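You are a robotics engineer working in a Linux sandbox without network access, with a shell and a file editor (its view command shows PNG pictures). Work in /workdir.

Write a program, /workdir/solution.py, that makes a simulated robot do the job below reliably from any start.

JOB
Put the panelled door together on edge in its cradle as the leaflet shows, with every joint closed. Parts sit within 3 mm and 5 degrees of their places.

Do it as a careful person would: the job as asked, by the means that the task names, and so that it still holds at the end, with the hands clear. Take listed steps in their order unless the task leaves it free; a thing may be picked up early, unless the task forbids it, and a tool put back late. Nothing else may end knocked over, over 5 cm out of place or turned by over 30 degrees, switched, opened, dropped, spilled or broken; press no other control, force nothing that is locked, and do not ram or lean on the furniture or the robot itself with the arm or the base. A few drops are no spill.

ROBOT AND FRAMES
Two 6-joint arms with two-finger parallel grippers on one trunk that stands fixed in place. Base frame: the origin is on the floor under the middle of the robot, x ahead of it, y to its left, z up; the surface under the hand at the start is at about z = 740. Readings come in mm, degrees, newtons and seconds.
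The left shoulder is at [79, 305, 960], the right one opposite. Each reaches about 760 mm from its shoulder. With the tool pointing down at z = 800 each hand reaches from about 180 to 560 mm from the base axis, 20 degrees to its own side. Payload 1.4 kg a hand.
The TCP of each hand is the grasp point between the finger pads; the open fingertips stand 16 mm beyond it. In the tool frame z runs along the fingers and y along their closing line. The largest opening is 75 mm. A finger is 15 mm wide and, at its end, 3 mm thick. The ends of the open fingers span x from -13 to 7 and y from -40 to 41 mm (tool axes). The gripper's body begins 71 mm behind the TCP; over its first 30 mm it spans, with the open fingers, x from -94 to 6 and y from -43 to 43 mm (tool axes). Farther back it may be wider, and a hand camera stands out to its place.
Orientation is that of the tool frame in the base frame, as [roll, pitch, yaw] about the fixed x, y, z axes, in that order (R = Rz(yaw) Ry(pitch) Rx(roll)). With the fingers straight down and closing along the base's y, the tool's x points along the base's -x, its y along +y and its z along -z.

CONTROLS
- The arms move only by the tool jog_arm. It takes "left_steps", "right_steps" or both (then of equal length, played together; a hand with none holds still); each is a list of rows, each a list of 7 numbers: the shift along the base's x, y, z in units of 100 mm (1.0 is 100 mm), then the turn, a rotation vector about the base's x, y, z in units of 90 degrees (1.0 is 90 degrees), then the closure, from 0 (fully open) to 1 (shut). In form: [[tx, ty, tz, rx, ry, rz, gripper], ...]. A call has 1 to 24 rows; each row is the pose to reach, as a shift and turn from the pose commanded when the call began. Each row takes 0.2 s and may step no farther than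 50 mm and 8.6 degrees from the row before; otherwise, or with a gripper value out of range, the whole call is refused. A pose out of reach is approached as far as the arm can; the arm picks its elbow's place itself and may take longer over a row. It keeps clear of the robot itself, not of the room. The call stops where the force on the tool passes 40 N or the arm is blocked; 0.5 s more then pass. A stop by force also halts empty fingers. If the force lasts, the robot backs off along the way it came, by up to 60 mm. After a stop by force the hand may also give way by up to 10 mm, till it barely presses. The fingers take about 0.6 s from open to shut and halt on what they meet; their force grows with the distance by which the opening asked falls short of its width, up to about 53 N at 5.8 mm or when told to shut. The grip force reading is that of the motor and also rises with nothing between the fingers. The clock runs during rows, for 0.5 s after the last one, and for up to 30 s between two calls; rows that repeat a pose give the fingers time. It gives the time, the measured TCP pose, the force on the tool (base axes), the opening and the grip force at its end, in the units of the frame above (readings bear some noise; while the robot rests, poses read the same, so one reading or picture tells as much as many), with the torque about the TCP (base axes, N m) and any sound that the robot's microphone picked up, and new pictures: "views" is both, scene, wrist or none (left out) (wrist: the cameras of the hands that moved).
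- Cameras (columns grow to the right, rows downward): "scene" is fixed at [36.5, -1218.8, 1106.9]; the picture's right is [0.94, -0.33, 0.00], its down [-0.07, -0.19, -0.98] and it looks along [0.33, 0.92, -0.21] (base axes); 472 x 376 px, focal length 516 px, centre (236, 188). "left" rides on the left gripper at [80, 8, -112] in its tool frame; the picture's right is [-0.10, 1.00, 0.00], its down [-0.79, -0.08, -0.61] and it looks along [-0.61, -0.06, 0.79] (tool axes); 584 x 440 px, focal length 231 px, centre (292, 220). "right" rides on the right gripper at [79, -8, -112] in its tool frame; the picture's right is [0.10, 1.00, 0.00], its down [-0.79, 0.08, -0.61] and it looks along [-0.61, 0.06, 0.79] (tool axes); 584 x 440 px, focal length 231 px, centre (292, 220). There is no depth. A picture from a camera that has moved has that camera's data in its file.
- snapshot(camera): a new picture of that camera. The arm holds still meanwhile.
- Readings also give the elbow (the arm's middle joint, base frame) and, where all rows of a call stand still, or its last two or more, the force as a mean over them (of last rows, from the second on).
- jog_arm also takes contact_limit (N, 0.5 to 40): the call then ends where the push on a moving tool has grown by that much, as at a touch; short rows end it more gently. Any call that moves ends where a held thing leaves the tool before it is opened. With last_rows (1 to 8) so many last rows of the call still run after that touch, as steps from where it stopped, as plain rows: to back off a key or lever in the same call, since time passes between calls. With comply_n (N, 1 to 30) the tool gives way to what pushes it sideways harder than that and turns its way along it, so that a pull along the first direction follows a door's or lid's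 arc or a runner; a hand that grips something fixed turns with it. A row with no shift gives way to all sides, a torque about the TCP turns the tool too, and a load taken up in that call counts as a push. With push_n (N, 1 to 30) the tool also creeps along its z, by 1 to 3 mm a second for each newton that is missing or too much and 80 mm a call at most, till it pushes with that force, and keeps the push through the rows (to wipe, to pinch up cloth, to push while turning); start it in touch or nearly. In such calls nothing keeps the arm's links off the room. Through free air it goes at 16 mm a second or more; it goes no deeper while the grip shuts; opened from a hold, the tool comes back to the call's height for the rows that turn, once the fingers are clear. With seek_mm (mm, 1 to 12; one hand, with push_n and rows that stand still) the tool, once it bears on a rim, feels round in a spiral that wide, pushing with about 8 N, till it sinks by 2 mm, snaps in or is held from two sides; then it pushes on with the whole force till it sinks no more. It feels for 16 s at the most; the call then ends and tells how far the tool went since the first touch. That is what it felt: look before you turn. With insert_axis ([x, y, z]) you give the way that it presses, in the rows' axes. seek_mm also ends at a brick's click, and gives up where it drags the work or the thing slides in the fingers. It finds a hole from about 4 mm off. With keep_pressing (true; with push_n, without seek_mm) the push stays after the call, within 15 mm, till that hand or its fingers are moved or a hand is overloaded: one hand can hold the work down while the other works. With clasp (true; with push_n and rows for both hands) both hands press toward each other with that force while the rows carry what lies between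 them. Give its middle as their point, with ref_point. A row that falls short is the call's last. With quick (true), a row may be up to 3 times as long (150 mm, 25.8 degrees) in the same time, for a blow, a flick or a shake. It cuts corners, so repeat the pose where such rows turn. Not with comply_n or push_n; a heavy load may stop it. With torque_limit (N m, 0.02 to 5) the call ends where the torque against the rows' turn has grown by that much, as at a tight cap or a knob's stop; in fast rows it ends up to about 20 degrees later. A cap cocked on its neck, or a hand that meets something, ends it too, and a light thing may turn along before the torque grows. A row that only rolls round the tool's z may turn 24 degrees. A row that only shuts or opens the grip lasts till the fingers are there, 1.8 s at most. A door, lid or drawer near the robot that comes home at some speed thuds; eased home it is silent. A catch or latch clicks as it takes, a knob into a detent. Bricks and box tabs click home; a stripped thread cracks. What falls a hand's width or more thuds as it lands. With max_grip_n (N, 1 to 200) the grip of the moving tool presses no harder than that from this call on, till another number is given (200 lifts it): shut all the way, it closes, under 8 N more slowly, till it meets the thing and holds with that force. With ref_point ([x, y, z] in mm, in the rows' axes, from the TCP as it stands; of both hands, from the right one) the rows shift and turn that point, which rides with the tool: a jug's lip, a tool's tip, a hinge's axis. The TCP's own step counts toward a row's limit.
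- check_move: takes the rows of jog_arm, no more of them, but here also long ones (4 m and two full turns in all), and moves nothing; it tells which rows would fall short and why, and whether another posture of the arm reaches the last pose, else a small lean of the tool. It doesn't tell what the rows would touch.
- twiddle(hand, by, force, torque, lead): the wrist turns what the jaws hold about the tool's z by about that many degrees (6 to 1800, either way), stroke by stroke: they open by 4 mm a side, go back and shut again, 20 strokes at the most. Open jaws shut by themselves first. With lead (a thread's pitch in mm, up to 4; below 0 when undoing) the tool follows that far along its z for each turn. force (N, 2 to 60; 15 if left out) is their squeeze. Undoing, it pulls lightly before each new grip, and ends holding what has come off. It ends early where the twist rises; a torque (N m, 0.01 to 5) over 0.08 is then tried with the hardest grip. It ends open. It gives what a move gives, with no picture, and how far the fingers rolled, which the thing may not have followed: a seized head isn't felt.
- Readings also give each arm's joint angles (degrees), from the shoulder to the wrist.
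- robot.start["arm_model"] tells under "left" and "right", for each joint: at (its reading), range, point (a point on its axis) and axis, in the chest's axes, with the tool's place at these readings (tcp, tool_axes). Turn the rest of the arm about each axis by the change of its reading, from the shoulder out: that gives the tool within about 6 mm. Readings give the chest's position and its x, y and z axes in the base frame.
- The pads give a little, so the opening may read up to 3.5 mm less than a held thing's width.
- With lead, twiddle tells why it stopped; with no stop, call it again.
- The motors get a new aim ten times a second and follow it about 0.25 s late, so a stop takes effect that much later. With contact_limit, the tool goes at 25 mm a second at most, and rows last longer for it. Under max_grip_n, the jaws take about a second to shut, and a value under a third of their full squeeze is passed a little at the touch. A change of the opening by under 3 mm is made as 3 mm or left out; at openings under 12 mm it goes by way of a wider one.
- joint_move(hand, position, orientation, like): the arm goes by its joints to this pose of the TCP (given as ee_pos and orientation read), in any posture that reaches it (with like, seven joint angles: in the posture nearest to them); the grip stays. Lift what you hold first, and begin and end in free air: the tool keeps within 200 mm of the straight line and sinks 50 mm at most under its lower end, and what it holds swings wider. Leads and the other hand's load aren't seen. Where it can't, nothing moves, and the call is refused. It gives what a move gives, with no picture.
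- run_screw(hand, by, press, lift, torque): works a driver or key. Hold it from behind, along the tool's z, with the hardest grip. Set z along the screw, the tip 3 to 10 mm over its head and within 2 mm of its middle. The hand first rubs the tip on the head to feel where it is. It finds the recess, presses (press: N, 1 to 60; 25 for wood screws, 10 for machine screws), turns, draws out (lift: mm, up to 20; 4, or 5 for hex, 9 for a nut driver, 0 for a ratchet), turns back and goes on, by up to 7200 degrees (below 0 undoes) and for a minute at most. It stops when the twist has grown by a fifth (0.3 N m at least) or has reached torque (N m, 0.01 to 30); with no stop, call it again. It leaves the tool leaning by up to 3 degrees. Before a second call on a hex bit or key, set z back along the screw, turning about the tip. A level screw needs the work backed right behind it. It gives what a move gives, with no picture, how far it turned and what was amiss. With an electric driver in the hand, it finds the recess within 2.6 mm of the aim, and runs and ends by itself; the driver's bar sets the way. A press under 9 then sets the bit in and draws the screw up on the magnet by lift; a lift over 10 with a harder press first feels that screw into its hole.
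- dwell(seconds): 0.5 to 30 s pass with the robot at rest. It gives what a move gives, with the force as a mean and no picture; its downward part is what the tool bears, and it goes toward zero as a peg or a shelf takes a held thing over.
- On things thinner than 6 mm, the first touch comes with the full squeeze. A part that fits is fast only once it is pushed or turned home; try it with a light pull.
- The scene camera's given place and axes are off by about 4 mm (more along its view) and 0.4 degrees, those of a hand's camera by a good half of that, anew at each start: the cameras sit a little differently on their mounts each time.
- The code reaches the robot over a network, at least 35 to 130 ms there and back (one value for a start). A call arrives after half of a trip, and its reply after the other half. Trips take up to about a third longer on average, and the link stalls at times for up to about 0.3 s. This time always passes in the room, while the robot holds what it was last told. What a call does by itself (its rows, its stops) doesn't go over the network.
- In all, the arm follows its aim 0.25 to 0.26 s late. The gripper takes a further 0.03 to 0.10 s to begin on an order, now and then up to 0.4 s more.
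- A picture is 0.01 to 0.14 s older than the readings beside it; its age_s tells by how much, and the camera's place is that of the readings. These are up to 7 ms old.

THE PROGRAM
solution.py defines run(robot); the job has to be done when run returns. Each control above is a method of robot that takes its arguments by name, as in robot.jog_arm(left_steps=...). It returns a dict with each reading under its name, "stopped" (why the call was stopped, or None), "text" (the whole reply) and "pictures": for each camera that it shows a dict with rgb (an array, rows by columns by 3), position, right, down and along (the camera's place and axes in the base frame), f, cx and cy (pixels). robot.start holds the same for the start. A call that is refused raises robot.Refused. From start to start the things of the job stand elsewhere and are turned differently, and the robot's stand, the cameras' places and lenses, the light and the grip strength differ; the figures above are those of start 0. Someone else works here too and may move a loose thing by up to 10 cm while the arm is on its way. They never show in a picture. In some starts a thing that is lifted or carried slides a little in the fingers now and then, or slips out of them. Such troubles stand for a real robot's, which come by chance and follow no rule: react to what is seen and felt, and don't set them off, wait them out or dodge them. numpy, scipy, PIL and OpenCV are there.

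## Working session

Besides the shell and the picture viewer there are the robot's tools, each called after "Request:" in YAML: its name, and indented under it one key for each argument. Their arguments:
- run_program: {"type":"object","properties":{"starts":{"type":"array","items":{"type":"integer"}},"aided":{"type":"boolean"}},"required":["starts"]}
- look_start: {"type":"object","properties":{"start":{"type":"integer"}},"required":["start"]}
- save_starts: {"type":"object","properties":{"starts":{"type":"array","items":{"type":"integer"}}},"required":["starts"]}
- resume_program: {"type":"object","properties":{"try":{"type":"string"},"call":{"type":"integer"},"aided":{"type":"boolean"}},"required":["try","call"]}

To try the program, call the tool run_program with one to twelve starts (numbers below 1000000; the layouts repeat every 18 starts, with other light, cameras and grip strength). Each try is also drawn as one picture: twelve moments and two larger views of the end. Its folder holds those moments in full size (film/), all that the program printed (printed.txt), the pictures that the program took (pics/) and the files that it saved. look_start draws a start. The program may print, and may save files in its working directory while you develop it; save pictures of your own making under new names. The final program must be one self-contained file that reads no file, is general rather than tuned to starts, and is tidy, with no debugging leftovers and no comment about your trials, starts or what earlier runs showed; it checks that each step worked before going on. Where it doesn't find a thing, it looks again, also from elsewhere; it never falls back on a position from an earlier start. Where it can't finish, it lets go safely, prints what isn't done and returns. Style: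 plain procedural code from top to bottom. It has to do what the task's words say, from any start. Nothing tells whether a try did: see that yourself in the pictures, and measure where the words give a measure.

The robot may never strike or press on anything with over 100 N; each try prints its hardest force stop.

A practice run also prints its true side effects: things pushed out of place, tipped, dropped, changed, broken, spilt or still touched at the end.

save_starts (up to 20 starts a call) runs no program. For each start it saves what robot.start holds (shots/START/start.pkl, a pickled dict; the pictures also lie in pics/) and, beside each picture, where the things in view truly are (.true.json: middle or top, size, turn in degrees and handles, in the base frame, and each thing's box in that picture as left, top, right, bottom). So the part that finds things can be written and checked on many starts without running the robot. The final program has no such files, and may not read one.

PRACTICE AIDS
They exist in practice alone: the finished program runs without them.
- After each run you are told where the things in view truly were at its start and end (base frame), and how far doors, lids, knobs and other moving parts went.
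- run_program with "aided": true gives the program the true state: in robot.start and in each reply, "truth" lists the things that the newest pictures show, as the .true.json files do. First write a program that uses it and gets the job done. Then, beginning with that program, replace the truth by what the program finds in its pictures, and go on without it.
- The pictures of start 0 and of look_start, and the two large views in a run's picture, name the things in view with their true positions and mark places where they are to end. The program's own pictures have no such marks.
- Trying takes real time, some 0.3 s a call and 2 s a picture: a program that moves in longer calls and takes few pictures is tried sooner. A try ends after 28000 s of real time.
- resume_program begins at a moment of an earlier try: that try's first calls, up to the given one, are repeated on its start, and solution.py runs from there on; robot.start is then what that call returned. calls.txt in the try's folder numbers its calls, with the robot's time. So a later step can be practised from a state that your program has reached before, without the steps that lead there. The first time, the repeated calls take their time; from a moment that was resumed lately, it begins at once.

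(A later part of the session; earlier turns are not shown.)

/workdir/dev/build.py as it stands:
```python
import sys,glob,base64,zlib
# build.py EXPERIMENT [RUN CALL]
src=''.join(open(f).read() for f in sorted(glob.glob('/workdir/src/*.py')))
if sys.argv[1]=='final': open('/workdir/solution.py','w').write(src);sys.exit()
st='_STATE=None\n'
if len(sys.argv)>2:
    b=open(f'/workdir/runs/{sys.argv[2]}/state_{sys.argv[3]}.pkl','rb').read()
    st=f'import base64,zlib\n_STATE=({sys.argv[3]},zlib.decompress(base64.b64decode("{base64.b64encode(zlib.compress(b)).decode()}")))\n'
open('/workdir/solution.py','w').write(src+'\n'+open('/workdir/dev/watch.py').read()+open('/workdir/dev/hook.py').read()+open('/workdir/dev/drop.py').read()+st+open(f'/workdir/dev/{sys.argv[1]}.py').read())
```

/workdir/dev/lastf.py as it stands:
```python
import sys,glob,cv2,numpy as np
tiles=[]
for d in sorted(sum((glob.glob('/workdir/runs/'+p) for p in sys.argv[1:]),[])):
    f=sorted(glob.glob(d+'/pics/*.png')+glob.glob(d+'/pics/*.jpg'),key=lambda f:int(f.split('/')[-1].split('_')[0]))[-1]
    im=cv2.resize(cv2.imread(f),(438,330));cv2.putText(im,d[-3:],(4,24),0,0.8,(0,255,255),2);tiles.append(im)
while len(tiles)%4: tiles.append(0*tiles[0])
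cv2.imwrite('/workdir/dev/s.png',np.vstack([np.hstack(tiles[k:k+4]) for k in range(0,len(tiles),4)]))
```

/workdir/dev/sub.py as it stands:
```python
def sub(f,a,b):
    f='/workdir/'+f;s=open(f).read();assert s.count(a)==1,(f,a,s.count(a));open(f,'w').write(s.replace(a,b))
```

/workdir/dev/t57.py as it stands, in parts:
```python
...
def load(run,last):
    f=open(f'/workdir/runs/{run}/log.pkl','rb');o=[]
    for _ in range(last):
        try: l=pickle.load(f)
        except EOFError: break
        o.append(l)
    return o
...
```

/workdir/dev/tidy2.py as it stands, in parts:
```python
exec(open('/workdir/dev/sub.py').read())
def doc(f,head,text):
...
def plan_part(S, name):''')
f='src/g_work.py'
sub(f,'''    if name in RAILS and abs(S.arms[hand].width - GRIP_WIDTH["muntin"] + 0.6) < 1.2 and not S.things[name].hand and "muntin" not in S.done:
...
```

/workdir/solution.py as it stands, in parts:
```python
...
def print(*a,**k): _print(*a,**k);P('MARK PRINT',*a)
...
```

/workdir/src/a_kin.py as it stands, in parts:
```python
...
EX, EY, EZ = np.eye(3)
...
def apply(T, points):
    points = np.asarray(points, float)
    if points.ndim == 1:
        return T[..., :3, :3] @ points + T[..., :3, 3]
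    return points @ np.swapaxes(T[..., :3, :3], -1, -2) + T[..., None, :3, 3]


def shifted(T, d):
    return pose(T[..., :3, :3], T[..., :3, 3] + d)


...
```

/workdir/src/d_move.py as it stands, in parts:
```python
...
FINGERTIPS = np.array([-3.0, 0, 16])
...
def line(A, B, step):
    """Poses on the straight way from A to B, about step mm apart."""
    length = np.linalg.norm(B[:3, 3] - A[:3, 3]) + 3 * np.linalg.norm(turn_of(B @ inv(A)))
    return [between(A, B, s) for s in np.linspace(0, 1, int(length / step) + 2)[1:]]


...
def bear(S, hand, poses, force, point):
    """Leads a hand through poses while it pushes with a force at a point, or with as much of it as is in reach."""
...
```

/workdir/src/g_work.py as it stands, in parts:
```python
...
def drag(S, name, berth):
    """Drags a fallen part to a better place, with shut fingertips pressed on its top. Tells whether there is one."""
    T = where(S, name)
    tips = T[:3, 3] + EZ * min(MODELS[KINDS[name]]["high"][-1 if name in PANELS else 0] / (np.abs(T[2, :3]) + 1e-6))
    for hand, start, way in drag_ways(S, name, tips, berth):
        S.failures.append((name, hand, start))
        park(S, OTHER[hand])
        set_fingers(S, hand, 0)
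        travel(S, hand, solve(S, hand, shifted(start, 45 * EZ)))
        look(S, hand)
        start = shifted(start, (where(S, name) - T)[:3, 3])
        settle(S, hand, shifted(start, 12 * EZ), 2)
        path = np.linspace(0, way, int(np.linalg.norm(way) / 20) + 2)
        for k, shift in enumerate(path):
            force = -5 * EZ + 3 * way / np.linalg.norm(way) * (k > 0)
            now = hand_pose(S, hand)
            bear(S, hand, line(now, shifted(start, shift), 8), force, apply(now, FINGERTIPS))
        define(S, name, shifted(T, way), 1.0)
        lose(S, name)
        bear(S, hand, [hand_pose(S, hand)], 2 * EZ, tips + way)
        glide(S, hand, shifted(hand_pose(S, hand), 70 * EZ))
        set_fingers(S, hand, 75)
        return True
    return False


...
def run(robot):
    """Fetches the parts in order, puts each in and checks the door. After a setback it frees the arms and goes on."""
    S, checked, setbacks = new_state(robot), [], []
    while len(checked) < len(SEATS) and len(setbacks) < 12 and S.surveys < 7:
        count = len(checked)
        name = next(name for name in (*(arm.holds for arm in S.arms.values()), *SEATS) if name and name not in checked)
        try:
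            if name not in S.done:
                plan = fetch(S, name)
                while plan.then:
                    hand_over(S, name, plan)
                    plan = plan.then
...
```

```bash
cd /workdir; grep -v "NONE" runs/057_start140/out.txt | cut -c1-140 | head -70
```

```text
[335] look right cradle:55/0.61 topile:57/0.80 botile:191/0.66 holder:28/0.58 firnel:30/0.25 secnel:31/0.56 firail:177/0.37 muntin:159/0.49 
[335] MARK checked 4 0.4/0.4 t=683.3 cpu=1 real=5 checks=2
[337] MARK sorted t=691.1 cpu=1 real=8 checks=4
[337] MARK scooped first panel 8 False None [ 598. -101.  758.]
[337] MARK dragged first panel 8 False [ 598. -101.  758.]
[337] MARK scooped first panel 2 False None [ 598. -101.  758.]
[341] look right holder:46/0.63 firnel:155/0.53 secnel:8/0.01 
[344] bear right [-0. -0. -5.] F=2 1 7 w=0.0
[345] bear right [-2.3 -1.9 -5. ] F=7 3 7 w=0.0
[346] bear right [-2.3 -1.9 -5. ] F=5 1 6 w=0.0
[347] bear right [-2.3 -1.9 -5. ] F=7 1 2 w=0.0
[348] bear right [-2.3 -1.9 -5. ] F=7 2 -0 w=0.0
[349] bear right [-2.3 -1.9 -5. ] F=6 2 -0 w=0.0
[350] bear right [-2.3 -1.9 -5. ] F=6 1 0 w=0.0
[351] bear right [-2.3 -1.9 -5. ] F=5 2 -2 w=0.0
[352] bear right [-2.3 -1.9 -5. ] F=6 1 -1 w=0.0
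[353] bear right [-2.3 -1.9 -5. ] F=5 1 -2 w=0.0
[354] bear right [0. 0. 2.] F=4 1 -1 w=0.0
[356] MARK dragged first panel 2 True [ 468. -211.  540.]
[358] look right cradle:112/0.64 botile:36/0.42 holder:38/0.36 secnel:27/0.68 secail:61/0.29 
[360] look right cradle:9/1.05 holder:71/0.41 secnel:83/0.60 
[363] look right cradle:41/0.77 topile:2/0.00 botile:3/0.27 holder:51/0.66 secnel:65/0.43 secail:16/0.66 
[365] look right cradle:30/0.80 holder:78/0.60 secnel:2/0.64 firail:24/0.32 muntin:1/0.00 
[365] best first panel 4 [ 582. -117.  756.] [-0.99 -0.1  -0.13] q0.31
[368] look right holder:83/0.37 secnel:77/0.45 
[371] look right cradle:113/0.74 topile:23/0.59 botile:25/0.47 holder:77/0.55 secnel:39/0.73 firail:58/0.54 muntin:70/0.57 
[371] best first panel 6 [ 583. -118.  756.] [ 0.99 -0.1   0.12] q0.32
[371] MARK tracked first panel True [ 583. -118.  756.] [ 0.99 -0.1   0.12] 
[371] MARK sorted t=766.1 cpu=19 real=60 checks=29
[371] MARK scooped first panel 8 False None [ 583. -118.  756.]
[371] MARK dragged first panel 8 False [ 583. -118.  756.]
[371] MARK scooped first panel 2 False None [ 583. -118.  756.]
[374] look right cradle:141/0.62 holder:51/0.78 firnel:134/0.47 secnel:33/0.72 secail:68/0.54 LOST bottom stile
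[377] bear right [-0. -0. -5.] F=1 2 8 w=0.0
[378] bear right [-1.5 -2.6 -5. ] F=3 5 8 w=0.0
[379] bear right [-1.5 -2.6 -5. ] F=4 4 6 w=0.0
[380] bear right [-1.5 -2.6 -5. ] F=5 4 4 w=0.0
[381] bear right [-1.5 -2.6 -5. ] F=4 4 1 w=0.0
[382] bear right [-1.5 -2.6 -5. ] F=5 4 1 w=0.0
[383] bear right [-1.5 -2.6 -5. ] F=6 4 1 w=0.0
[384] bear right [-1.5 -2.6 -5. ] F=5 3 -2 w=0.0
[385] bear right [0. 0. 2.] F=3 2 -3 w=0.0
[387] MARK dragged first panel 2 True [ 523. -222.  540.]
[389] look right cradle:30/0.70 topile:70/0.82 botile:3/0.48 holder:41/0.68 secnel:60/0.39 firail:16/0.53 secail:15/0.70 
[391] look right holder:81/0.47 secnel:80/0.39 
[394] look right cradle:8/0.90 holder:57/0.58 
[396] look right cradle:40/0.79 topile:28/0.64 botile:2/0.38 holder:114/0.57 firail:48/0.52 muntin:25/0.52 secail:3/0.42 
[396] best first panel 4 [ 574. -132.  756.] [-0.99 -0.04 -0.11] q0.37
[399] look right holder:103/0.41 secnel:72/0.36 
[402] look right cradle:109/0.74 botile:52/0.44 holder:82/0.50 secnel:10/0.72 firail:5/0.47 muntin:28/0.61 secail:44/0.58 
[402] best first panel 6 [ 574. -132.  754.] [ 0.99  0.08 -0.13] q0.36
[402] MARK tracked first panel True [ 574. -132.  754.] [ 0.99  0.08 -0.13] 
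[402] MARK sorted t=847.1 cpu=35 real=107 checks=51
[402] MARK scooped first panel 8 False None [ 574. -132.  754.]
[402] MARK dragged first panel 8 False [ 574. -132.  754.]
[402] MARK scooped first panel 2 False None [ 574. -132.  754.]
[406] look right cradle:113/0.70 botile:6/0.11 holder:34/0.74 firnel:102/0.62 secnel:119/0.59 secail:24/0.29 
[410] bear right [ 0.  0. -5.] F=-2 -1 7 w=0.0
[411] bear right [ 0.5  3.  -5. ] F=-8 -4 6 w=0.0
[412] bear right [ 0.5  3.  -5. ] F=-8 -4 5 w=0.0
[413] bear right [ 0.5  3.  -5. ] F=-8 -3 3 w=0.0
[414] bear right [ 0.5  3.  -5. ] F=-9 -5 3 w=0.0
[415] bear right [ 0.5  3.  -5. ] F=-10 -5 4 w=0.0
[416] bear right [0. 0. 2.] F=3 1 0 w=0.0
[418] MARK dragged first panel 2 True [588. -53. 540.]
[420] look right cradle:69/0.59 botile:4/0.09 holder:52/0.57 secnel:16/0.29 secail:74/0.66 
[423] look left cradle:132/0.76 botile:113/0.57 holder:52/0.60 secnel:68/0.55 muntin:102/0.43 secail:87/0.77 
[425] look right cradle:105/0.69 topile:36/0.75 botile:48/0.47 holder:47/0.99 secnel:65/0.38 firail:30/0.56 muntin:66/0.61 secail:15/0.47 
[427] look right cradle:123/0.57 topile:24/0.77 holder:59/0.54 secnel:64/0.39 firail:34/0.61 muntin:60/0.60 secail:72/0.50 LOST bottom stile
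[427] best first panel 4 [575. -89. 744.] [1.   0.01 0.02] q0.34
```

```bash
cd /workdir && grep -v "NONE" runs/057_start140/out.txt | awk -F'[][]' '$2>427' | grep -E "MARK|hold |plan" | cut -c1-120 | head -30; python3 dev/pv.py 057_start140 341,374,406 3 0.8
```

```text
[431] MARK tracked first panel True [574. -89. 745.] [1.   0.   0.01] 
[431] MARK sorted t=916.5 cpu=55 real=155 checks=71
[457] MARK scooped first panel 8 True None [572. -90. 540.]
[471] MARK tracked first panel True [575. -89. 747.] [ 1.    0.   -0.01] 
[471] MARK sorted t=1015.0 cpu=73 real=215 checks=98
[499] hold first panel right True F=1 -2 -1 w=10.6
[506] MARK scooped first panel 8 True right [574. -62. 836.]
[506] plan first panel rl c9.0 p-20,66 dir-90/70 h12
[506] MARK fetched first panel t=1091.3 cpu=79 real=255 checks=124
[519] hold first panel left True F=3 2 2 w=5.4
[524] MARK handed t=1135.9 cpu=80 real=281 checks=135
[524] MARK PRINT EXC _Enough()
[524] MARK end t=1135.9 cpu=80 real=281 checks=135
```

View /workdir/dev/s.png

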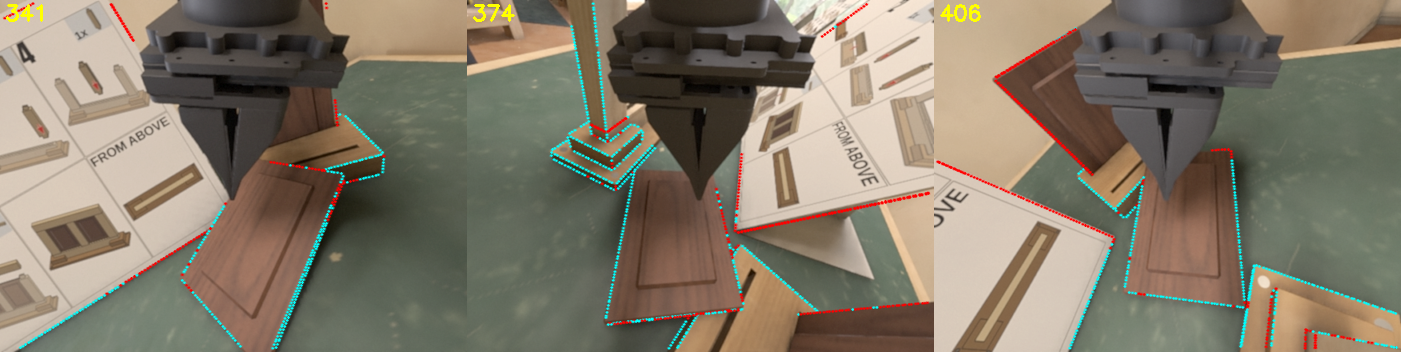

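```bash
cd /workdir && cat > /tmp/e.py <<'EOF'
exec(open('dev/sub.py').read())
sub('src/g_work.py','''            bear(S, hand, line(now, shifted(start, shift), 8), force, apply(now, FINGERTIPS))
''','''            sunk = min(now[2, 3] - start[2, 3], 0) * EZ
            bear(S, hand, line(now, shifted(start, shift + sunk), 8), force, apply(now, FINGERTIPS))
''')
EOF
cp -r src old/src_057; python3 /tmp/e.py; python3 dev/build.py ex21 044_start140 332
```

```text
(no output)
```

Request:
resume_program:
  try: "044_start140"
  call: 529

```text
start 140: the program ran to its end; ended at 1565 s after 528 calls; force stops 0; side effects: door panel a is still touched; picture: runs/058_start140/film.png
truly, at the start (base frame, mm): ash stile middle [345.0, 138.0, 758.0], turned -68.0 degrees; ash stile middle [400.0, 386.0, 758.0], turned 1.0 degrees; ash rail middle [338.0, -181.0, 750.0], turned -93.0 degrees; ash rail middle [358.0, -320.0, 750.0], turned -103.0 degrees; ash muntin middle [359.0, -243.0, 750.0], turned -92.0 degrees; walnut panel middle [646.0, -178.0, 823.0], turned -87.0 degrees; walnut panel middle [697.0, -175.0, 823.0], turned -87.0 degrees; panel holder middle [672.0, -176.0, 752.0], turned -87.0 degrees; leaflet middle [713.0, 141.0, 873.0], turned -82.0 degrees
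truly, at the end (base frame, mm): ash stile middle [470.0, 70.0, 770.0], turned -90.0 degrees; ash stile middle [400.0, 386.0, 758.0], turned 1.0 degrees; ash rail middle [470.0, -52.0, 857.0], turned 90.0 degrees; ash rail middle [470.0, 191.0, 857.0], turned -90.0 degrees; ash muntin middle [470.0, 69.0, 857.0], turned -90.0 degrees; walnut panel middle [414.0, 83.0, 1046.0], turned 128.0 degrees; walnut panel middle [706.0, -185.0, 823.0], turned -107.0 degrees; leaflet middle [714.0, 142.0, 873.0], turned -81.0 degrees
EXC _Enough()
```

```bash
cd /workdir; grep -v "NONE" runs/058_start140/out.txt | grep -E "MARK|hold |plan|bear" | grep -v "False\|sorted" | cut -c1-110 | head -50
```

```text
[335] MARK checked 4 0.4/0.4 t=683.2 cpu=1 real=5 checks=2
[343] bear right [-0. -0. -5.] F=0 0 5 w=0.0
[344] bear right [-2.3 -1.9 -5. ] F=6 3 5 w=0.0
[345] bear right [-2.3 -1.9 -5. ] F=6 3 2 w=0.0
[346] bear right [-2.3 -1.9 -5. ] F=5 2 3 w=0.0
[347] bear right [-2.3 -1.9 -5. ] F=6 3 5 w=0.0
[348] bear right [-2.3 -1.9 -5. ] F=7 3 3 w=0.0
[349] bear right [-2.3 -1.9 -5. ] F=7 5 2 w=0.0
[350] bear right [-2.3 -1.9 -5. ] F=7 2 3 w=0.0
[351] bear right [-2.3 -1.9 -5. ] F=7 2 3 w=0.0
[352] bear right [-2.3 -1.9 -5. ] F=5 2 0 w=0.0
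[353] bear right [0. 0. 2.] F=1 0 -2 w=0.0
[355] MARK dragged first panel 2 True [ 468. -211.  540.]
[369] MARK tracked first panel True [ 585. -115.  756.] [ 0.99  0.1  -0.12] 
[376] bear right [-0. -0. -5.] F=-2 0 8 w=0.0
[377] bear right [-1.5 -2.6 -5. ] F=4 5 7 w=0.0
[378] bear right [-1.5 -2.6 -5. ] F=5 5 1 w=0.0
[379] bear right [-1.5 -2.6 -5. ] F=4 4 6 w=0.0
[380] bear right [-1.5 -2.6 -5. ] F=3 4 6 w=0.0
[381] bear right [-1.5 -2.6 -5. ] F=5 5 5 w=0.0
[382] bear right [-1.5 -2.6 -5. ] F=4 4 4 w=0.0
[383] bear right [-1.5 -2.6 -5. ] F=5 3 2 w=0.0
[384] bear right [0. 0. 2.] F=-0 1 -1 w=0.0
[386] MARK dragged first panel 2 True [ 525. -219.  540.]
[459] MARK tracked first panel True [ 535. -165.  749.] [-1.    0.02  0.07] 
[470] bear right [-0. -0. -5.] F=2 1 8 w=0.0
[471] bear right [-1.5 -2.6 -5. ] F=8 2 4 w=0.0
[472] bear right [-1.5 -2.6 -5. ] F=8 2 4 w=0.0
[473] bear right [-1.5 -2.6 -5. ] F=7 2 4 w=0.0
[474] bear right [0. 0. 2.] F=5 2 -2 w=0.0
[476] MARK dragged first panel 8 True [ 513. -204.  540.]
[526] MARK tracked first panel True [ 525. -181.  749.] [1.   0.06 0.06] 
[535] bear right [-0. -0. -5.] F=5 0 9 w=0.0
[536] bear right [-2.3 -1.9 -5. ] F=6 4 4 w=0.0
[537] bear right [-2.3 -1.9 -5. ] F=6 4 5 w=0.0
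[538] bear right [-2.3 -1.9 -5. ] F=4 2 -0 w=0.0
[539] bear right [0. 0. 2.] F=-3 0 -2 w=0.0
[541] MARK dragged first panel 8 True [ 491. -209.  540.]
[574] MARK tracked first panel True [ 511. -190.  749.] [0.99 0.14 0.01] 
[593] bear right [ -0.  -0. -10.] F=-6 -0 10 w=0.0
[606] hold first panel left True F=2 -4 -0 w=10.4
[607] bear right [0. 0. 2.] F=-3 -1 2 w=0.0
[612] MARK scooped first panel 8 True left [ 528. -199.  826.]
[612] plan first panel lrl c12.4 p-40,52 dir-91/60 h36
[612] MARK fetched first panel t=1471.6 cpu=228 real=545 checks=186
[626] hold first panel right True F=-5 -2 -0 w=10.6
[630] MARK handed t=1526.0 cpu=229 real=575 checks=197
[645] hold first panel left True F=1 1 1 w=8.6
[650] MARK handed t=1565.0 cpu=232 real=599 checks=210
    put_in(S, name, plan)
```

```bash
cd /workdir && python3 - <<'EOF'
import pickle,glob
for d in ('057_start140','058_start140'):
    f=max(glob.glob(f'/workdir/runs/{d}/state_*.pkl'),key=lambda f:int(f.split('_')[-1][:-4]));s=pickle.load(open(f,'rb'));print(d,s['surveys'],len(s['failures']))
EOF
sed -i 's/ and S.surveys < 7:/ and S.surveys < 8 and len(S.failures) < 30:/' src/g_work.py; python3 - <<'EOF'
import pickle,glob,collections
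c=collections.Counter()
for d in glob.glob('/workdir/runs/05[0-3]_*'):
    f=max(glob.glob(d+'/state_*.pkl'),key=lambda f:int(f.split('_')[-1][:-4]));c[len(pickle.load(open(f,'rb'))['failures'])]+=1
print(sorted(c.items()))
EOF
python3 dev/build.py ex11 && (timeout 100 python3 dev/mock2.py 2 2>&1 | tail -1); python3 dev/build.py final && python3 /tmp/chk.py | grep -v " top$\|^no doc" | cut -c1-100; awk 'length>120' solution.py; diff old/final_056.py solution.py; cp -r src old/src_059
```

```text
057_start140 1 8
058_start140 1 7
[(0, 27), (1, 10), (2, 2), (3, 7), (4, 1), (5, 1)]
The door is together.
unused ['run']
['        while path[-1] != 1:', '    """Leads a hand through poses while it pushes with a force at 
1995c1995
< def can_take(S, name):
---
> def can_take(S, name, berth):
2002c2002
<     return any(scoops(S, name, 8))
---
>     return any(scoops(S, name, berth))
2005,2006c2005,2008
< def drag_ways(S, name, tips):
<     """Hands, tool poses and shifts, shortest first, that drag a part over the table to where it can be taken."""
---
> def drag_ways(S, name, tips, berth):
>     """Hands, tool poses and shifts, shortest first, that drag a part over the table to where it can be taken.
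> 
>     With a small berth its corners may brush past things, as it then swivels under the fingertips."""
2007a2010,2011
>     core = part_balls(name, T)
>     core[:, :2] = tips[:2] + (core[:, :2] - tips[:2]) * (0.6 + berth / 20)
2011c2015
<         room = gap(part_balls(name, T), pose(None, path + 4 * EZ), boxes)
---
>         room = gap(core, pose(None, path + 4 * EZ), boxes)
2015c2019,2020
<         if gap(part_balls(name, where(trial, name)), pose(None, 8 * EZ), boxes) < 6 or not can_take(trial, name):
---
>         crowded = gap(part_balls(name, where(trial, name)), pose(None, 8 * EZ), boxes) < berth - 2
>         if crowded or not can_take(trial, name, berth):
2026c2031
< def drag(S, name):
---
> def drag(S, name, berth):
2030c2035
<     for hand, start, way in drag_ways(S, name, tips):
---
>     for hand, start, way in drag_ways(S, name, tips, berth):
2042c2047,2048
<             bear(S, hand, line(now, shifted(start, shift), 8), force, apply(now, FINGERTIPS))
---
>             sunk = min(now[2, 3] - start[2, 3], 0) * EZ
>             bear(S, hand, line(now, shifted(start, shift + sunk), 8), force, apply(now, FINGERTIPS))
2065c2071
<             if name not in S.fallen or not (scoop(S, name, 8) or drag(S, name) or scoop(S, name, 2)):
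---
>             if name not in S.fallen or not any(way(S, name, berth) for berth in (8, 2) for way in (scoop, drag)):
2507c2513
<     while len(setbacks) < 12 and len(checked) < len(SEATS):
---
>     while len(checked) < len(SEATS) and len(setbacks) < 12 and S.surveys < 8 and len(S.failures) < 30:
```

```bash
cd /workdir && ls && wc -l solution.py && diff <(cat old/final_056.py) solution.py | head -150 && python3 /tmp/chk.py
```

```text
__pycache__
dev
old
pics
runs
shots
solution.py
src
start0
2540 solution.py
1995c1995
< def can_take(S, name):
---
> def can_take(S, name, berth):
2002c2002
<     return any(scoops(S, name, 8))
---
>     return any(scoops(S, name, berth))
2005,2006c2005,2008
< def drag_ways(S, name, tips):
<     """Hands, tool poses and shifts, shortest first, that drag a part over the table to where it can be taken."""
---
> def drag_ways(S, name, tips, berth):
>     """Hands, tool poses and shifts, shortest first, that drag a part over the table to where it can be taken.
> 
>     With a small berth its corners may brush past things, as it then swivels under the fingertips."""
2007a2010,2011
>     core = part_balls(name, T)
>     core[:, :2] = tips[:2] + (core[:, :2] - tips[:2]) * (0.6 + berth / 20)
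2011c2015
<         room = gap(part_balls(name, T), pose(None, path + 4 * EZ), boxes)
---
>         room = gap(core, pose(None, path + 4 * EZ), boxes)
2015c2019,2020
<         if gap(part_balls(name, where(trial, name)), pose(None, 8 * EZ), boxes) < 6 or not can_take(trial, name):
---
>         crowded = gap(part_balls(name, where(trial, name)), pose(None, 8 * EZ), boxes) < berth - 2
>         if crowded or not can_take(trial, name, berth):
2026c2031
< def drag(S, name):
---
> def drag(S, name, berth):
2030c2035
<     for hand, start, way in drag_ways(S, name, tips):
---
>     for hand, start, way in drag_ways(S, name, tips, berth):
2042c2047,2048
<             bear(S, hand, line(now, shifted(start, shift), 8), force, apply(now, FINGERTIPS))
---
>             sunk = min(now[2, 3] - start[2, 3], 0) * EZ
>             bear(S, hand, line(now, shifted(start, shift + sunk), 8), force, apply(now, FINGERTIPS))
2065c2071
<             if name not in S.fallen or not (scoop(S, name, 8) or drag(S, name) or scoop(S, name, 2)):
---
>             if name not in S.fallen or not any(way(S, name, berth) for berth in (8, 2) for way in (scoop, drag)):
2507c2513
<     while len(setbacks) < 12 and len(checked) < len(SEATS):
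---
>     while len(checked) < len(SEATS) and len(setbacks) < 12 and S.surveys < 8 and len(S.failures) < 30:
UNDEFINED x top
UNDEFINED s top
UNDEFINED half top
UNDEFINED y0 top
UNDEFINED y1 top
UNDEFINED rim top
UNDEFINED name top
UNDEFINED panel top
UNDEFINED k top
UNDEFINED axis top
unused ['run']
no doc rot
no doc turn_of
no doc inv
no doc apply
no doc shifted
no doc fk
no doc read_pose
no doc camera_pose
no doc rays_through
no doc take_readings
no doc hand_pose
no doc where
no doc grown
no doc set_fingers
['        while path[-1] != 1:', '    """Leads a hand through poses while it pushes with a force at a point, or with as much of it as is in reach."""', '    """The pose in which a part best explains the views while it rests on something, and the quality of that fit."""', '    """Whether a hand can scoop along a path while the other one is at the pose touch."""', '    """Leads a held part through poses while it pushes with a force at one of its points."""', '    """Leads a held part straight to a pose, while it pushes with a force."""', '    while len(checked) < len(SEATS) and len(setbacks) < 12 and S.surveys < 8 and len(S.failures) < 30:', '                while plan.then:', '            print(f"Trying again: {trouble}.")', '    print("Not seen in place: " + ", ".join(left) + "." if left else "The door is together.")']
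```

Request:
run_program:
  starts: [216,217,218,219,220,221,222,223,224,225,226,227]

```text
start 216: the program ran to its end; ended at 888 s after 694 calls; force stops 0; side effects: none; picture: runs/059_start216/film.png
truly, at the start (base frame, mm): ash stile middle [597.0, 9.0, 758.0], turned -73.0 degrees; ash stile middle [494.0, 339.0, 758.0], turned 25.0 degrees; ash rail middle [347.0, -213.0, 750.0], turned -106.0 degrees; ash rail middle [339.0, -420.0, 750.0], turned -97.0 degrees; ash muntin middle [338.0, -339.0, 750.0], turned -79.0 degrees; walnut panel middle [544.0, -334.0, 823.0], turned -123.0 degrees; walnut panel middle [588.0, -363.0, 823.0], turned -123.0 degrees; model drawer middle [326.0, 595.0, 760.0], turned -87.0 degrees; model drawer middle [439.0, 595.0, 760.0], turned -90.0 degrees; panel holder middle [566.0, -348.0, 752.0], turned -123.0 degrees; striped model door middle [331.0, 725.0, 793.0], turned -90.0 degrees; model drawer middle [552.0, 595.0, 760.0], turned -93.0 degrees; striped model door middle [369.0, 725.0, 793.0], turned -90.0 degrees; narrow model backboard middle [411.0, 725.0, 793.0], turned -90.0 degrees; narrow model backboard middle [449.0, 725.0, 793.0], turned -90.0 degrees; back holder middle [430.0, 725.0, 753.0], turned -90.0 degrees
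truly, at the end (base frame, mm): ash stile middle [470.0, -30.0, 770.0], turned -90.0 degrees; ash stile middle [470.0, -30.0, 944.0], turned -90.0 degrees; ash rail middle [470.0, 92.0, 857.0], turned -90.0 degrees; ash rail middle [470.0, -152.0, 857.0], turned 90.0 degrees; ash muntin middle [470.0, -30.0, 857.0], turned -90.0 degrees; walnut panel middle [470.0, 30.0, 856.0], turned -90.0 degrees; walnut panel middle [470.0, -91.0, 856.0], turned -90.0 degrees; model drawer middle [439.0, 595.0, 760.0], turned -90.0 degrees; narrow model backboard middle [411.0, 725.0, 793.0], turned -90.0 degrees; narrow model backboard middle [449.0, 725.0, 793.0], turned -90.0 degrees; back holder middle [430.0, 725.0, 753.0], turned -90.0 degrees; wide model backboard middle [487.0, 725.0, 793.0], turned -90.0 degrees; model drawer middle [552.0, 595.0, 760.0], turned -93.0 degrees; wide model backboard middle [525.0, 725.0, 793.0], turned -90.0 degrees; panel holder middle [564.0, -348.0, 752.0], turned -124.0 degrees
Trying again: something is in the way of the left hand.
The door is together.

start 217: the program ran to its end; ended at 1046 s after 946 calls; force stops 0; side effects: none; picture: runs/059_start217/film.png
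truly, at the start (base frame, mm): ash stile middle [258.0, 57.0, 758.0], turned -84.0 degrees; ash stile middle [418.0, 417.0, 758.0], turned 17.0 degrees; ash rail middle [294.0, -136.0, 750.0], turned -90.0 degrees; ash rail middle [334.0, -365.0, 750.0], turned -79.0 degrees; ash muntin middle [263.0, -231.0, 750.0], turned -115.0 degrees; walnut panel middle [447.0, -241.0, 823.0], turned -67.0 degrees; walnut panel middle [495.0, -221.0, 823.0], turned -67.0 degrees; model drawer middle [339.0, 695.0, 760.0], turned -90.0 degrees; model drawer middle [226.0, 695.0, 760.0], turned -87.0 degrees; model drawer middle [452.0, 695.0, 760.0], turned -93.0 degrees
truly, at the end (base frame, mm): ash stile middle [370.0, 70.0, 770.0], turned -90.0 degrees; ash stile middle [370.0, 70.0, 944.0], turned -90.0 degrees; ash rail middle [370.0, 192.0, 857.0], turned -90.0 degrees; ash rail middle [370.0, -52.0, 857.0], turned 90.0 degrees; ash muntin middle [370.0, 70.0, 857.0], turned -90.0 degrees; walnut panel middle [370.0, 131.0, 856.0], turned 90.0 degrees; walnut panel middle [370.0, 10.0, 856.0], turned 90.0 degrees; model drawer middle [226.0, 695.0, 760.0], turned -87.0 degrees; model drawer middle [339.0, 695.0, 760.0], turned -90.0 degrees; model drawer middle [452.0, 695.0, 760.0], turned -93.0 degrees; panel holder middle [470.0, -231.0, 752.0], turned -67.0 degrees
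The door is together.

start 218: the program ran to its end; ended at 2217 s after 1686 calls; force stops 0; side effects: door holder tipped; picture: runs/059_start218/film.png
truly, at the start (base frame, mm): ash stile middle [341.0, 245.0, 758.0], turned -127.0 degrees; ash stile middle [406.0, 425.0, 758.0], turned 3.0 degrees; ash rail middle [366.0, -121.0, 750.0], turned -99.0 degrees; ash rail middle [354.0, -349.0, 750.0], turned -91.0 degrees; ash muntin middle [393.0, -265.0, 750.0], turned -85.0 degrees; walnut panel middle [539.0, -269.0, 823.0], turned -107.0 degrees; walnut panel middle [589.0, -284.0, 823.0], turned -107.0 degrees; panel holder middle [564.0, -277.0, 752.0], turned -107.0 degrees
truly, at the end (base frame, mm): ash stile middle [470.0, 70.0, 770.0], turned -90.0 degrees; ash stile middle [470.0, 70.0, 944.0], turned -90.0 degrees; ash rail middle [470.0, 192.0, 857.0], turned -90.0 degrees; ash rail middle [470.0, -52.0, 857.0], turned 90.0 degrees; ash muntin middle [470.0, 70.0, 857.0], turned 90.0 degrees; walnut panel middle [470.0, 130.0, 856.0], turned -90.0 degrees; walnut panel middle [470.0, 9.0, 856.0], turned 90.0 degrees
Trying again: the muntin has slipped out of the right hand.
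Trying again: the second panel has slipped out of the right hand.
Trying again: something is in the way of the right hand.
The door is together.

start 219: the program ran to its end; ended at 822 s after 743 calls; force stops 0; side effects: none; picture: runs/059_start219/film.png
truly, at the start (base frame, mm): ash stile middle [549.0, 30.0, 758.0], turned -91.0 degrees; ash stile middle [560.0, 311.0, 758.0], turned -13.0 degrees; ash rail middle [432.0, -258.0, 750.0], turned -105.0 degrees; ash rail middle [431.0, -454.0, 750.0], turned -72.0 degrees; ash muntin middle [433.0, -369.0, 750.0], turned -92.0 degrees; walnut panel middle [633.0, -328.0, 823.0], turned -122.0 degrees; walnut panel middle [677.0, -356.0, 823.0], turned -122.0 degrees; model drawer middle [326.0, 595.0, 760.0], turned -87.0 degrees; model drawer middle [439.0, 595.0, 760.0], turned -90.0 degrees; panel holder middle [655.0, -342.0, 752.0], turned -122.0 degrees; striped model door middle [331.0, 725.0, 793.0], turned -90.0 degrees; striped model door middle [369.0, 725.0, 793.0], turned -90.0 degrees; model drawer middle [552.0, 595.0, 760.0], turned -93.0 degrees; narrow model backboard middle [411.0, 725.0, 793.0], turned -90.0 degrees; narrow model backboard middle [449.0, 725.0, 793.0], turned -90.0 degrees; wide model backboard middle [487.0, 725.0, 793.0], turned -90.0 degrees
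truly, at the end (base frame, mm): ash stile middle [470.0, -30.0, 770.0], turned -90.0 degrees; ash stile middle [470.0, -30.0, 944.0], turned -90.0 degrees; ash rail middle [470.0, 92.0, 857.0], turned -90.0 degrees; ash rail middle [470.0, -152.0, 857.0], turned 90.0 degrees; ash muntin middle [470.0, -30.0, 857.0], turned -90.0 degrees; walnut panel middle [470.0, 31.0, 856.0], turned -90.0 degrees; walnut panel middle [470.0, -89.0, 856.0], turned -90.0 degrees; model drawer middle [326.0, 595.0, 760.0], turned -87.0 degrees; striped model door middle [331.0, 725.0, 793.0], turned -90.0 degrees; model drawer middle [439.0, 595.0, 760.0], turned -90.0 degrees; striped model door middle [369.0, 725.0, 793.0], turned -90.0 degrees; narrow model backboard middle [411.0, 725.0, 793.0], turned -90.0 degrees; narrow model backboard middle [449.0, 725.0, 793.0], turned -90.0 degrees; back holder middle [430.0, 725.0, 753.0], turned -90.0 degrees; wide model backboard middle [487.0, 725.0, 793.0], turned -90.0 degrees; model drawer middle [552.0, 595.0, 760.0], turned -93.0 degrees
The door is together.

start 220: the program ran to its end; ended at 890 s after 712 calls; force stops 0; side effects: none; picture: runs/059_start220/film.png
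truly, at the start (base frame, mm): ash stile middle [388.0, 395.0, 758.0], turned -7.0 degrees; ash stile middle [391.0, 483.0, 758.0], turned 8.0 degrees; ash rail middle [302.0, -63.0, 750.0], turned -94.0 degrees; ash rail middle [348.0, -222.0, 750.0], turned -75.0 degrees; ash muntin middle [360.0, -124.0, 750.0], turned -93.0 degrees; walnut panel middle [516.0, -107.0, 823.0], turned -118.0 degrees; walnut panel middle [561.0, -132.0, 823.0], turned -118.0 degrees; model drawer middle [276.0, 795.0, 760.0], turned -87.0 degrees; model drawer middle [389.0, 795.0, 760.0], turned -90.0 degrees
truly, at the end (base frame, mm): ash stile middle [420.0, 170.0, 770.0], turned -90.0 degrees; ash stile middle [420.0, 170.0, 944.0], turned 90.0 degrees; ash rail middle [420.0, 48.0, 857.0], turned 90.0 degrees; ash rail middle [420.0, 292.0, 857.0], turned -90.0 degrees; ash muntin middle [420.0, 170.0, 857.0], turned 90.0 degrees; walnut panel middle [420.0, 230.0, 856.0], turned 90.0 degrees; walnut panel middle [420.0, 111.0, 856.0], turned -90.0 degrees; model drawer middle [276.0, 795.0, 760.0], turned -87.0 degrees
The door is together.

start 221: the program ran to its end; ended at 759 s after 683 calls; force stops 0; side effects: none; picture: runs/059_start221/film.png
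truly, at the start (base frame, mm): ash stile middle [615.0, 158.0, 758.0], turned 104.0 degrees; ash stile middle [523.0, 384.0, 758.0], turned -5.0 degrees; ash rail middle [355.0, -48.0, 750.0], turned -85.0 degrees; ash rail middle [494.0, -253.0, 750.0], turned -69.0 degrees; ash muntin middle [384.0, -168.0, 750.0], turned -90.0 degrees; walnut panel middle [556.0, -97.0, 823.0], turned -98.0 degrees; walnut panel middle [607.0, -104.0, 823.0], turned -98.0 degrees; model drawer middle [326.0, 795.0, 760.0], turned -87.0 degrees; model drawer middle [439.0, 795.0, 760.0], turned -90.0 degrees
truly, at the end (base frame, mm): ash stile middle [470.0, 170.0, 770.0], turned 90.0 degrees; ash stile middle [470.0, 170.0, 944.0], turned -90.0 degrees; ash rail middle [470.0, 48.0, 857.0], turned 90.0 degrees; ash rail middle [470.0, 292.0, 857.0], turned -90.0 degrees; ash muntin middle [470.0, 170.0, 857.0], turned -90.0 degrees; walnut panel middle [470.0, 230.0, 856.0], turned -90.0 degrees; walnut panel middle [470.0, 109.0, 856.0], turned -90.0 degrees
The door is together.

start 222: the program ran to its end; ended at 1017 s after 837 calls; force stops 0; side effects: none; picture: runs/059_start222/film.png
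truly, at the start (base frame, mm): ash stile middle [596.0, 227.0, 758.0], turned 116.0 degrees; ash stile middle [488.0, 479.0, 758.0], turned -11.0 degrees; ash rail middle [337.0, -86.0, 750.0], turned -96.0 degrees; ash rail middle [415.0, -301.0, 750.0], turned -62.0 degrees; ash muntin middle [402.0, -163.0, 750.0], turned -101.0 degrees; walnut panel middle [558.0, -100.0, 823.0], turned -94.0 degrees; walnut panel middle [610.0, -104.0, 823.0], turned -94.0 degrees; model drawer middle [326.0, 745.0, 760.0], turned -87.0 degrees; panel holder middle [584.0, -102.0, 752.0], turned -94.0 degrees; model drawer middle [439.0, 745.0, 760.0], turned -90.0 degrees
truly, at the end (base frame, mm): ash stile middle [470.0, 120.0, 770.0], turned 90.0 degrees; ash stile middle [470.0, 119.0, 944.0], turned -90.0 degrees; ash rail middle [470.0, -2.0, 857.0], turned 90.0 degrees; ash rail middle [470.0, 242.0, 857.0], turned -90.0 degrees; ash muntin middle [470.0, 120.0, 857.0], turned 90.0 degrees; walnut panel middle [470.0, 179.0, 856.0], turned -90.0 degrees; walnut panel middle [470.0, 59.0, 856.0], turned -90.0 degrees; model drawer middle [326.0, 745.0, 760.0], turned -87.0 degrees; model drawer middle [439.0, 745.0, 760.0], turned -90.0 degrees
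Trying again: something is in the way of the left hand.
The door is together.

start 223: the program ran to its end; ended at 1215 s after 1048 calls; force stops 0; side effects: none; picture: runs/059_start223/film.png
truly, at the start (base frame, mm): ash stile middle [457.0, 434.0, 758.0], turned -175.0 degrees; ash stile middle [495.0, 536.0, 758.0], turned -12.0 degrees; ash rail middle [455.0, -59.0, 750.0], turned -75.0 degrees; ash rail middle [485.0, -271.0, 750.0], turned -117.0 degrees; ash muntin middle [440.0, -170.0, 750.0], turned -87.0 degrees; walnut panel middle [614.0, -130.0, 823.0], turned -63.0 degrees; walnut panel middle [661.0, -107.0, 823.0], turned -63.0 degrees
truly, at the end (base frame, mm): ash stile middle [520.0, 170.0, 770.0], turned 90.0 degrees; ash stile middle [520.0, 170.0, 944.0], turned -90.0 degrees; ash rail middle [520.0, 292.0, 857.0], turned -90.0 degrees; ash rail middle [520.0, 48.0, 857.0], turned 90.0 degrees; ash muntin middle [520.0, 170.0, 857.0], turned -90.0 degrees; walnut panel middle [520.0, 231.0, 856.0], turned -90.0 degrees; walnut panel middle [520.0, 110.0, 856.0], turned -90.0 degrees
Trying again: the first rail has slipped out of the right hand.
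Trying again: something is in the way of the left hand.
The door is together.

start 224: the program ran to its end; ended at 974 s after 844 calls; force stops 0; side effects: none; picture: runs/059_start224/film.png
truly, at the start (base frame, mm): ash stile middle [388.0, 136.0, 758.0], turned 104.0 degrees; ash stile middle [541.0, 555.0, 758.0], turned 0.0 degrees; ash rail middle [503.0, -47.0, 750.0], turned -94.0 degrees; ash rail middle [437.0, -207.0, 750.0], turned -78.0 degrees; ash muntin middle [405.0, -114.0, 750.0], turned -93.0 degrees; walnut panel middle [593.0, -164.0, 823.0], turned -116.0 degrees; walnut panel middle [640.0, -187.0, 823.0], turned -116.0 degrees
truly, at the end (base frame, mm): ash stile middle [520.0, 170.0, 770.0], turned -90.0 degrees; ash stile middle [520.0, 170.0, 944.0], turned -90.0 degrees; ash rail middle [520.0, 292.0, 857.0], turned -90.0 degrees; ash rail middle [520.0, 48.0, 857.0], turned 90.0 degrees; ash muntin middle [520.0, 170.0, 857.0], turned -90.0 degrees; walnut panel middle [520.0, 231.0, 856.0], turned -90.0 degrees; walnut panel middle [520.0, 111.0, 856.0], turned -90.0 degrees
Trying again: the first rail has slipped out of the right hand.
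The door is together.

start 225: the program ran to its end; ended at 901 s after 798 calls; force stops 0; side effects: none; picture: runs/059_start225/film.png
truly, at the start (base frame, mm): ash stile middle [432.0, 204.0, 758.0], turned 169.0 degrees; ash stile middle [373.0, 329.0, 758.0], turned -7.0 degrees; ash rail middle [327.0, -223.0, 750.0], turned -105.0 degrees; ash rail middle [317.0, -402.0, 750.0], turned -98.0 degrees; ash muntin middle [349.0, -307.0, 750.0], turned -89.0 degrees; walnut panel middle [513.0, -285.0, 823.0], turned -94.0 degrees; walnut panel middle [565.0, -288.0, 823.0], turned -94.0 degrees; panel holder middle [539.0, -287.0, 752.0], turned -94.0 degrees
truly, at the end (base frame, mm): ash stile middle [420.0, -30.0, 770.0], turned 90.0 degrees; ash stile middle [420.0, -30.0, 944.0], turned -90.0 degrees; ash rail middle [420.0, -152.0, 857.0], turned 90.0 degrees; ash muntin middle [420.0, -30.0, 857.0], turned 90.0 degrees; walnut panel middle [420.0, 29.0, 856.0], turned -90.0 degrees; walnut panel middle [420.0, -91.0, 856.0], turned -90.0 degrees; panel holder middle [539.0, -287.0, 752.0], turned -94.0 degrees
Trying again: the muntin has slipped out of the right hand.
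The door is together.

start 226: the program ran to its end; ended at 883 s after 745 calls; force stops 0; side effects: none; picture: runs/059_start226/film.png
truly, at the start (base frame, mm): ash stile middle [332.0, 76.0, 758.0], turned 92.0 degrees; ash stile middle [414.0, 348.0, 758.0], turned 9.0 degrees; ash rail middle [426.0, -193.0, 750.0], turned -125.0 degrees; ash rail middle [444.0, -406.0, 750.0], turned -74.0 degrees; ash muntin middle [365.0, -300.0, 750.0], turned -88.0 degrees; walnut panel middle [560.0, -246.0, 823.0], turned -84.0 degrees; walnut panel middle [611.0, -241.0, 823.0], turned -84.0 degrees; model drawer middle [326.0, 645.0, 760.0], turned -87.0 degrees; model drawer middle [439.0, 645.0, 760.0], turned -90.0 degrees; panel holder middle [586.0, -243.0, 752.0], turned -84.0 degrees; model drawer middle [552.0, 646.0, 760.0], turned -93.0 degrees; striped model door middle [331.0, 775.0, 793.0], turned -90.0 degrees; striped model door middle [369.0, 775.0, 793.0], turned -90.0 degrees; narrow model backboard middle [411.0, 775.0, 793.0], turned -90.0 degrees
truly, at the end (base frame, mm): ash stile middle [470.0, 20.0, 770.0], turned 90.0 degrees; ash stile middle [470.0, 20.0, 944.0], turned -90.0 degrees; ash rail middle [470.0, 142.0, 857.0], turned -90.0 degrees; ash rail middle [470.0, -102.0, 857.0], turned 90.0 degrees; ash muntin middle [470.0, 20.0, 857.0], turned -90.0 degrees; walnut panel middle [469.0, 81.0, 856.0], turned -90.0 degrees; model drawer middle [439.0, 645.0, 760.0], turned -90.0 degrees; narrow model backboard middle [449.0, 775.0, 793.0], turned -90.0 degrees; model drawer middle [552.0, 646.0, 760.0], turned -93.0 degrees; back holder middle [430.0, 775.0, 753.0], turned -90.0 degrees; wide model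 backboard middle [487.0, 775.0, 793.0], turned -90.0 degrees
Trying again: the top stile has slipped out of the left hand.
The door is together.

start 227: the program ran to its end; ended at 3968 s after 2514 calls; force stops 1, the hardest at 48 N; side effects: none; picture: runs/059_start227/film.png
truly, at the start (base frame, mm): ash stile middle [391.0, 85.0, 758.0], turned -122.0 degrees; ash stile middle [497.0, 291.0, 758.0], turned -6.0 degrees; ash rail middle [404.0, -217.0, 750.0], turned -122.0 degrees; ash rail middle [473.0, -474.0, 750.0], turned -83.0 degrees; ash muntin middle [436.0, -362.0, 750.0], turned -72.0 degrees; walnut panel middle [606.0, -362.0, 823.0], turned -84.0 degrees; walnut panel middle [658.0, -357.0, 823.0], turned -84.0 degrees; model drawer middle [376.0, 595.0, 760.0], turned -87.0 degrees; model drawer middle [489.0, 595.0, 760.0], turned -90.0 degrees; striped model door middle [381.0, 725.0, 793.0], turned -90.0 degrees; striped model door middle [419.0, 725.0, 793.0], turned -90.0 degrees; narrow model backboard middle [461.0, 725.0, 793.0], turned -90.0 degrees; narrow model backboard middle [499.0, 725.0, 793.0], turned -90.0 degrees; back holder middle [480.0, 725.0, 753.0], turned -90.0 degrees
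truly, at the end (base frame, mm): ash stile middle [520.0, -30.0, 770.0], turned -90.0 degrees; ash stile middle [497.0, 291.0, 758.0], turned -6.0 degrees; ash rail middle [404.0, -217.0, 750.0], turned -122.0 degrees; ash rail middle [520.0, 92.0, 857.0], turned -90.0 degrees; ash muntin middle [436.0, -362.0, 750.0], turned -72.0 degrees; walnut panel middle [606.0, -362.0, 823.0], turned -84.0 degrees; walnut panel middle [658.0, -357.0, 823.0], turned -84.0 degrees; model drawer middle [376.0, 595.0, 760.0], turned -87.0 degrees; striped model door middle [381.0, 725.0, 793.0], turned -90.0 degrees; striped model door middle [419.0, 725.0, 793.0], turned -90.0 degrees; model drawer middle [489.0, 595.0, 760.0], turned -90.0 degrees; narrow model backboard middle [461.0, 725.0, 793.0], turned -90.0 degrees; narrow model backboard middle [499.0, 725.0, 793.0], turned -90.0 degrees; back holder middle [480.0, 725.0, 753.0], turned -90.0 degrees; wide model backboard middle [537.0, 725.0, 793.0], turned -90.0 degrees
Trying again: the first rail doesn't go in.
Trying again: I can't find the top stile.
Trying again: I can't find the top stile.
Trying again: I can't find the top stile.
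Trying again: I can't find the top stile.
Trying again: I can't find the top stile.
Trying again: I can't find the top stile.
Trying again: I can't find the top stile.
Not seen in place: second rail, muntin, first panel, second panel, top stile.
```

```bash
cd /workdir && nproc && for s in 216 217 218 219 220 221 222 223 224 225 226 227; do d=runs/059_start$s; echo $s $(ls $d/pics | wc -l) $(stat -c '%y' $d/film.png | cut -c12-19) $(ls -tr $d/pics | head -1 | xargs -I{} stat -c '%y' $d/pics/{} | cut -c12-19); done; ls runs/059_start218; cat runs/059_start218/printed.txt; timeout 40 python3 dev/lastf.py '059*'
```

```text
2
216 268 00:00:00 00:00:00
217 306 00:00:00 00:00:00
218 584 00:00:00 00:00:00
219 252 00:00:00 00:00:00
220 272 00:00:00 00:00:00
221 242 00:00:00 00:00:00
222 298 00:00:00 00:00:00
223 320 00:00:00 00:00:00
224 292 00:00:00 00:00:00
225 284 00:00:00 00:00:00
226 272 00:00:00 00:00:00
227 1298 00:00:00 00:00:00
calls.txt
film
film.png
pics
printed.txt
solution.py
Trying again: the muntin has slipped out of the right hand.
Trying again: the second panel has slipped out of the right hand.
Trying again: something is in the way of the right hand.
The door is together.
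```

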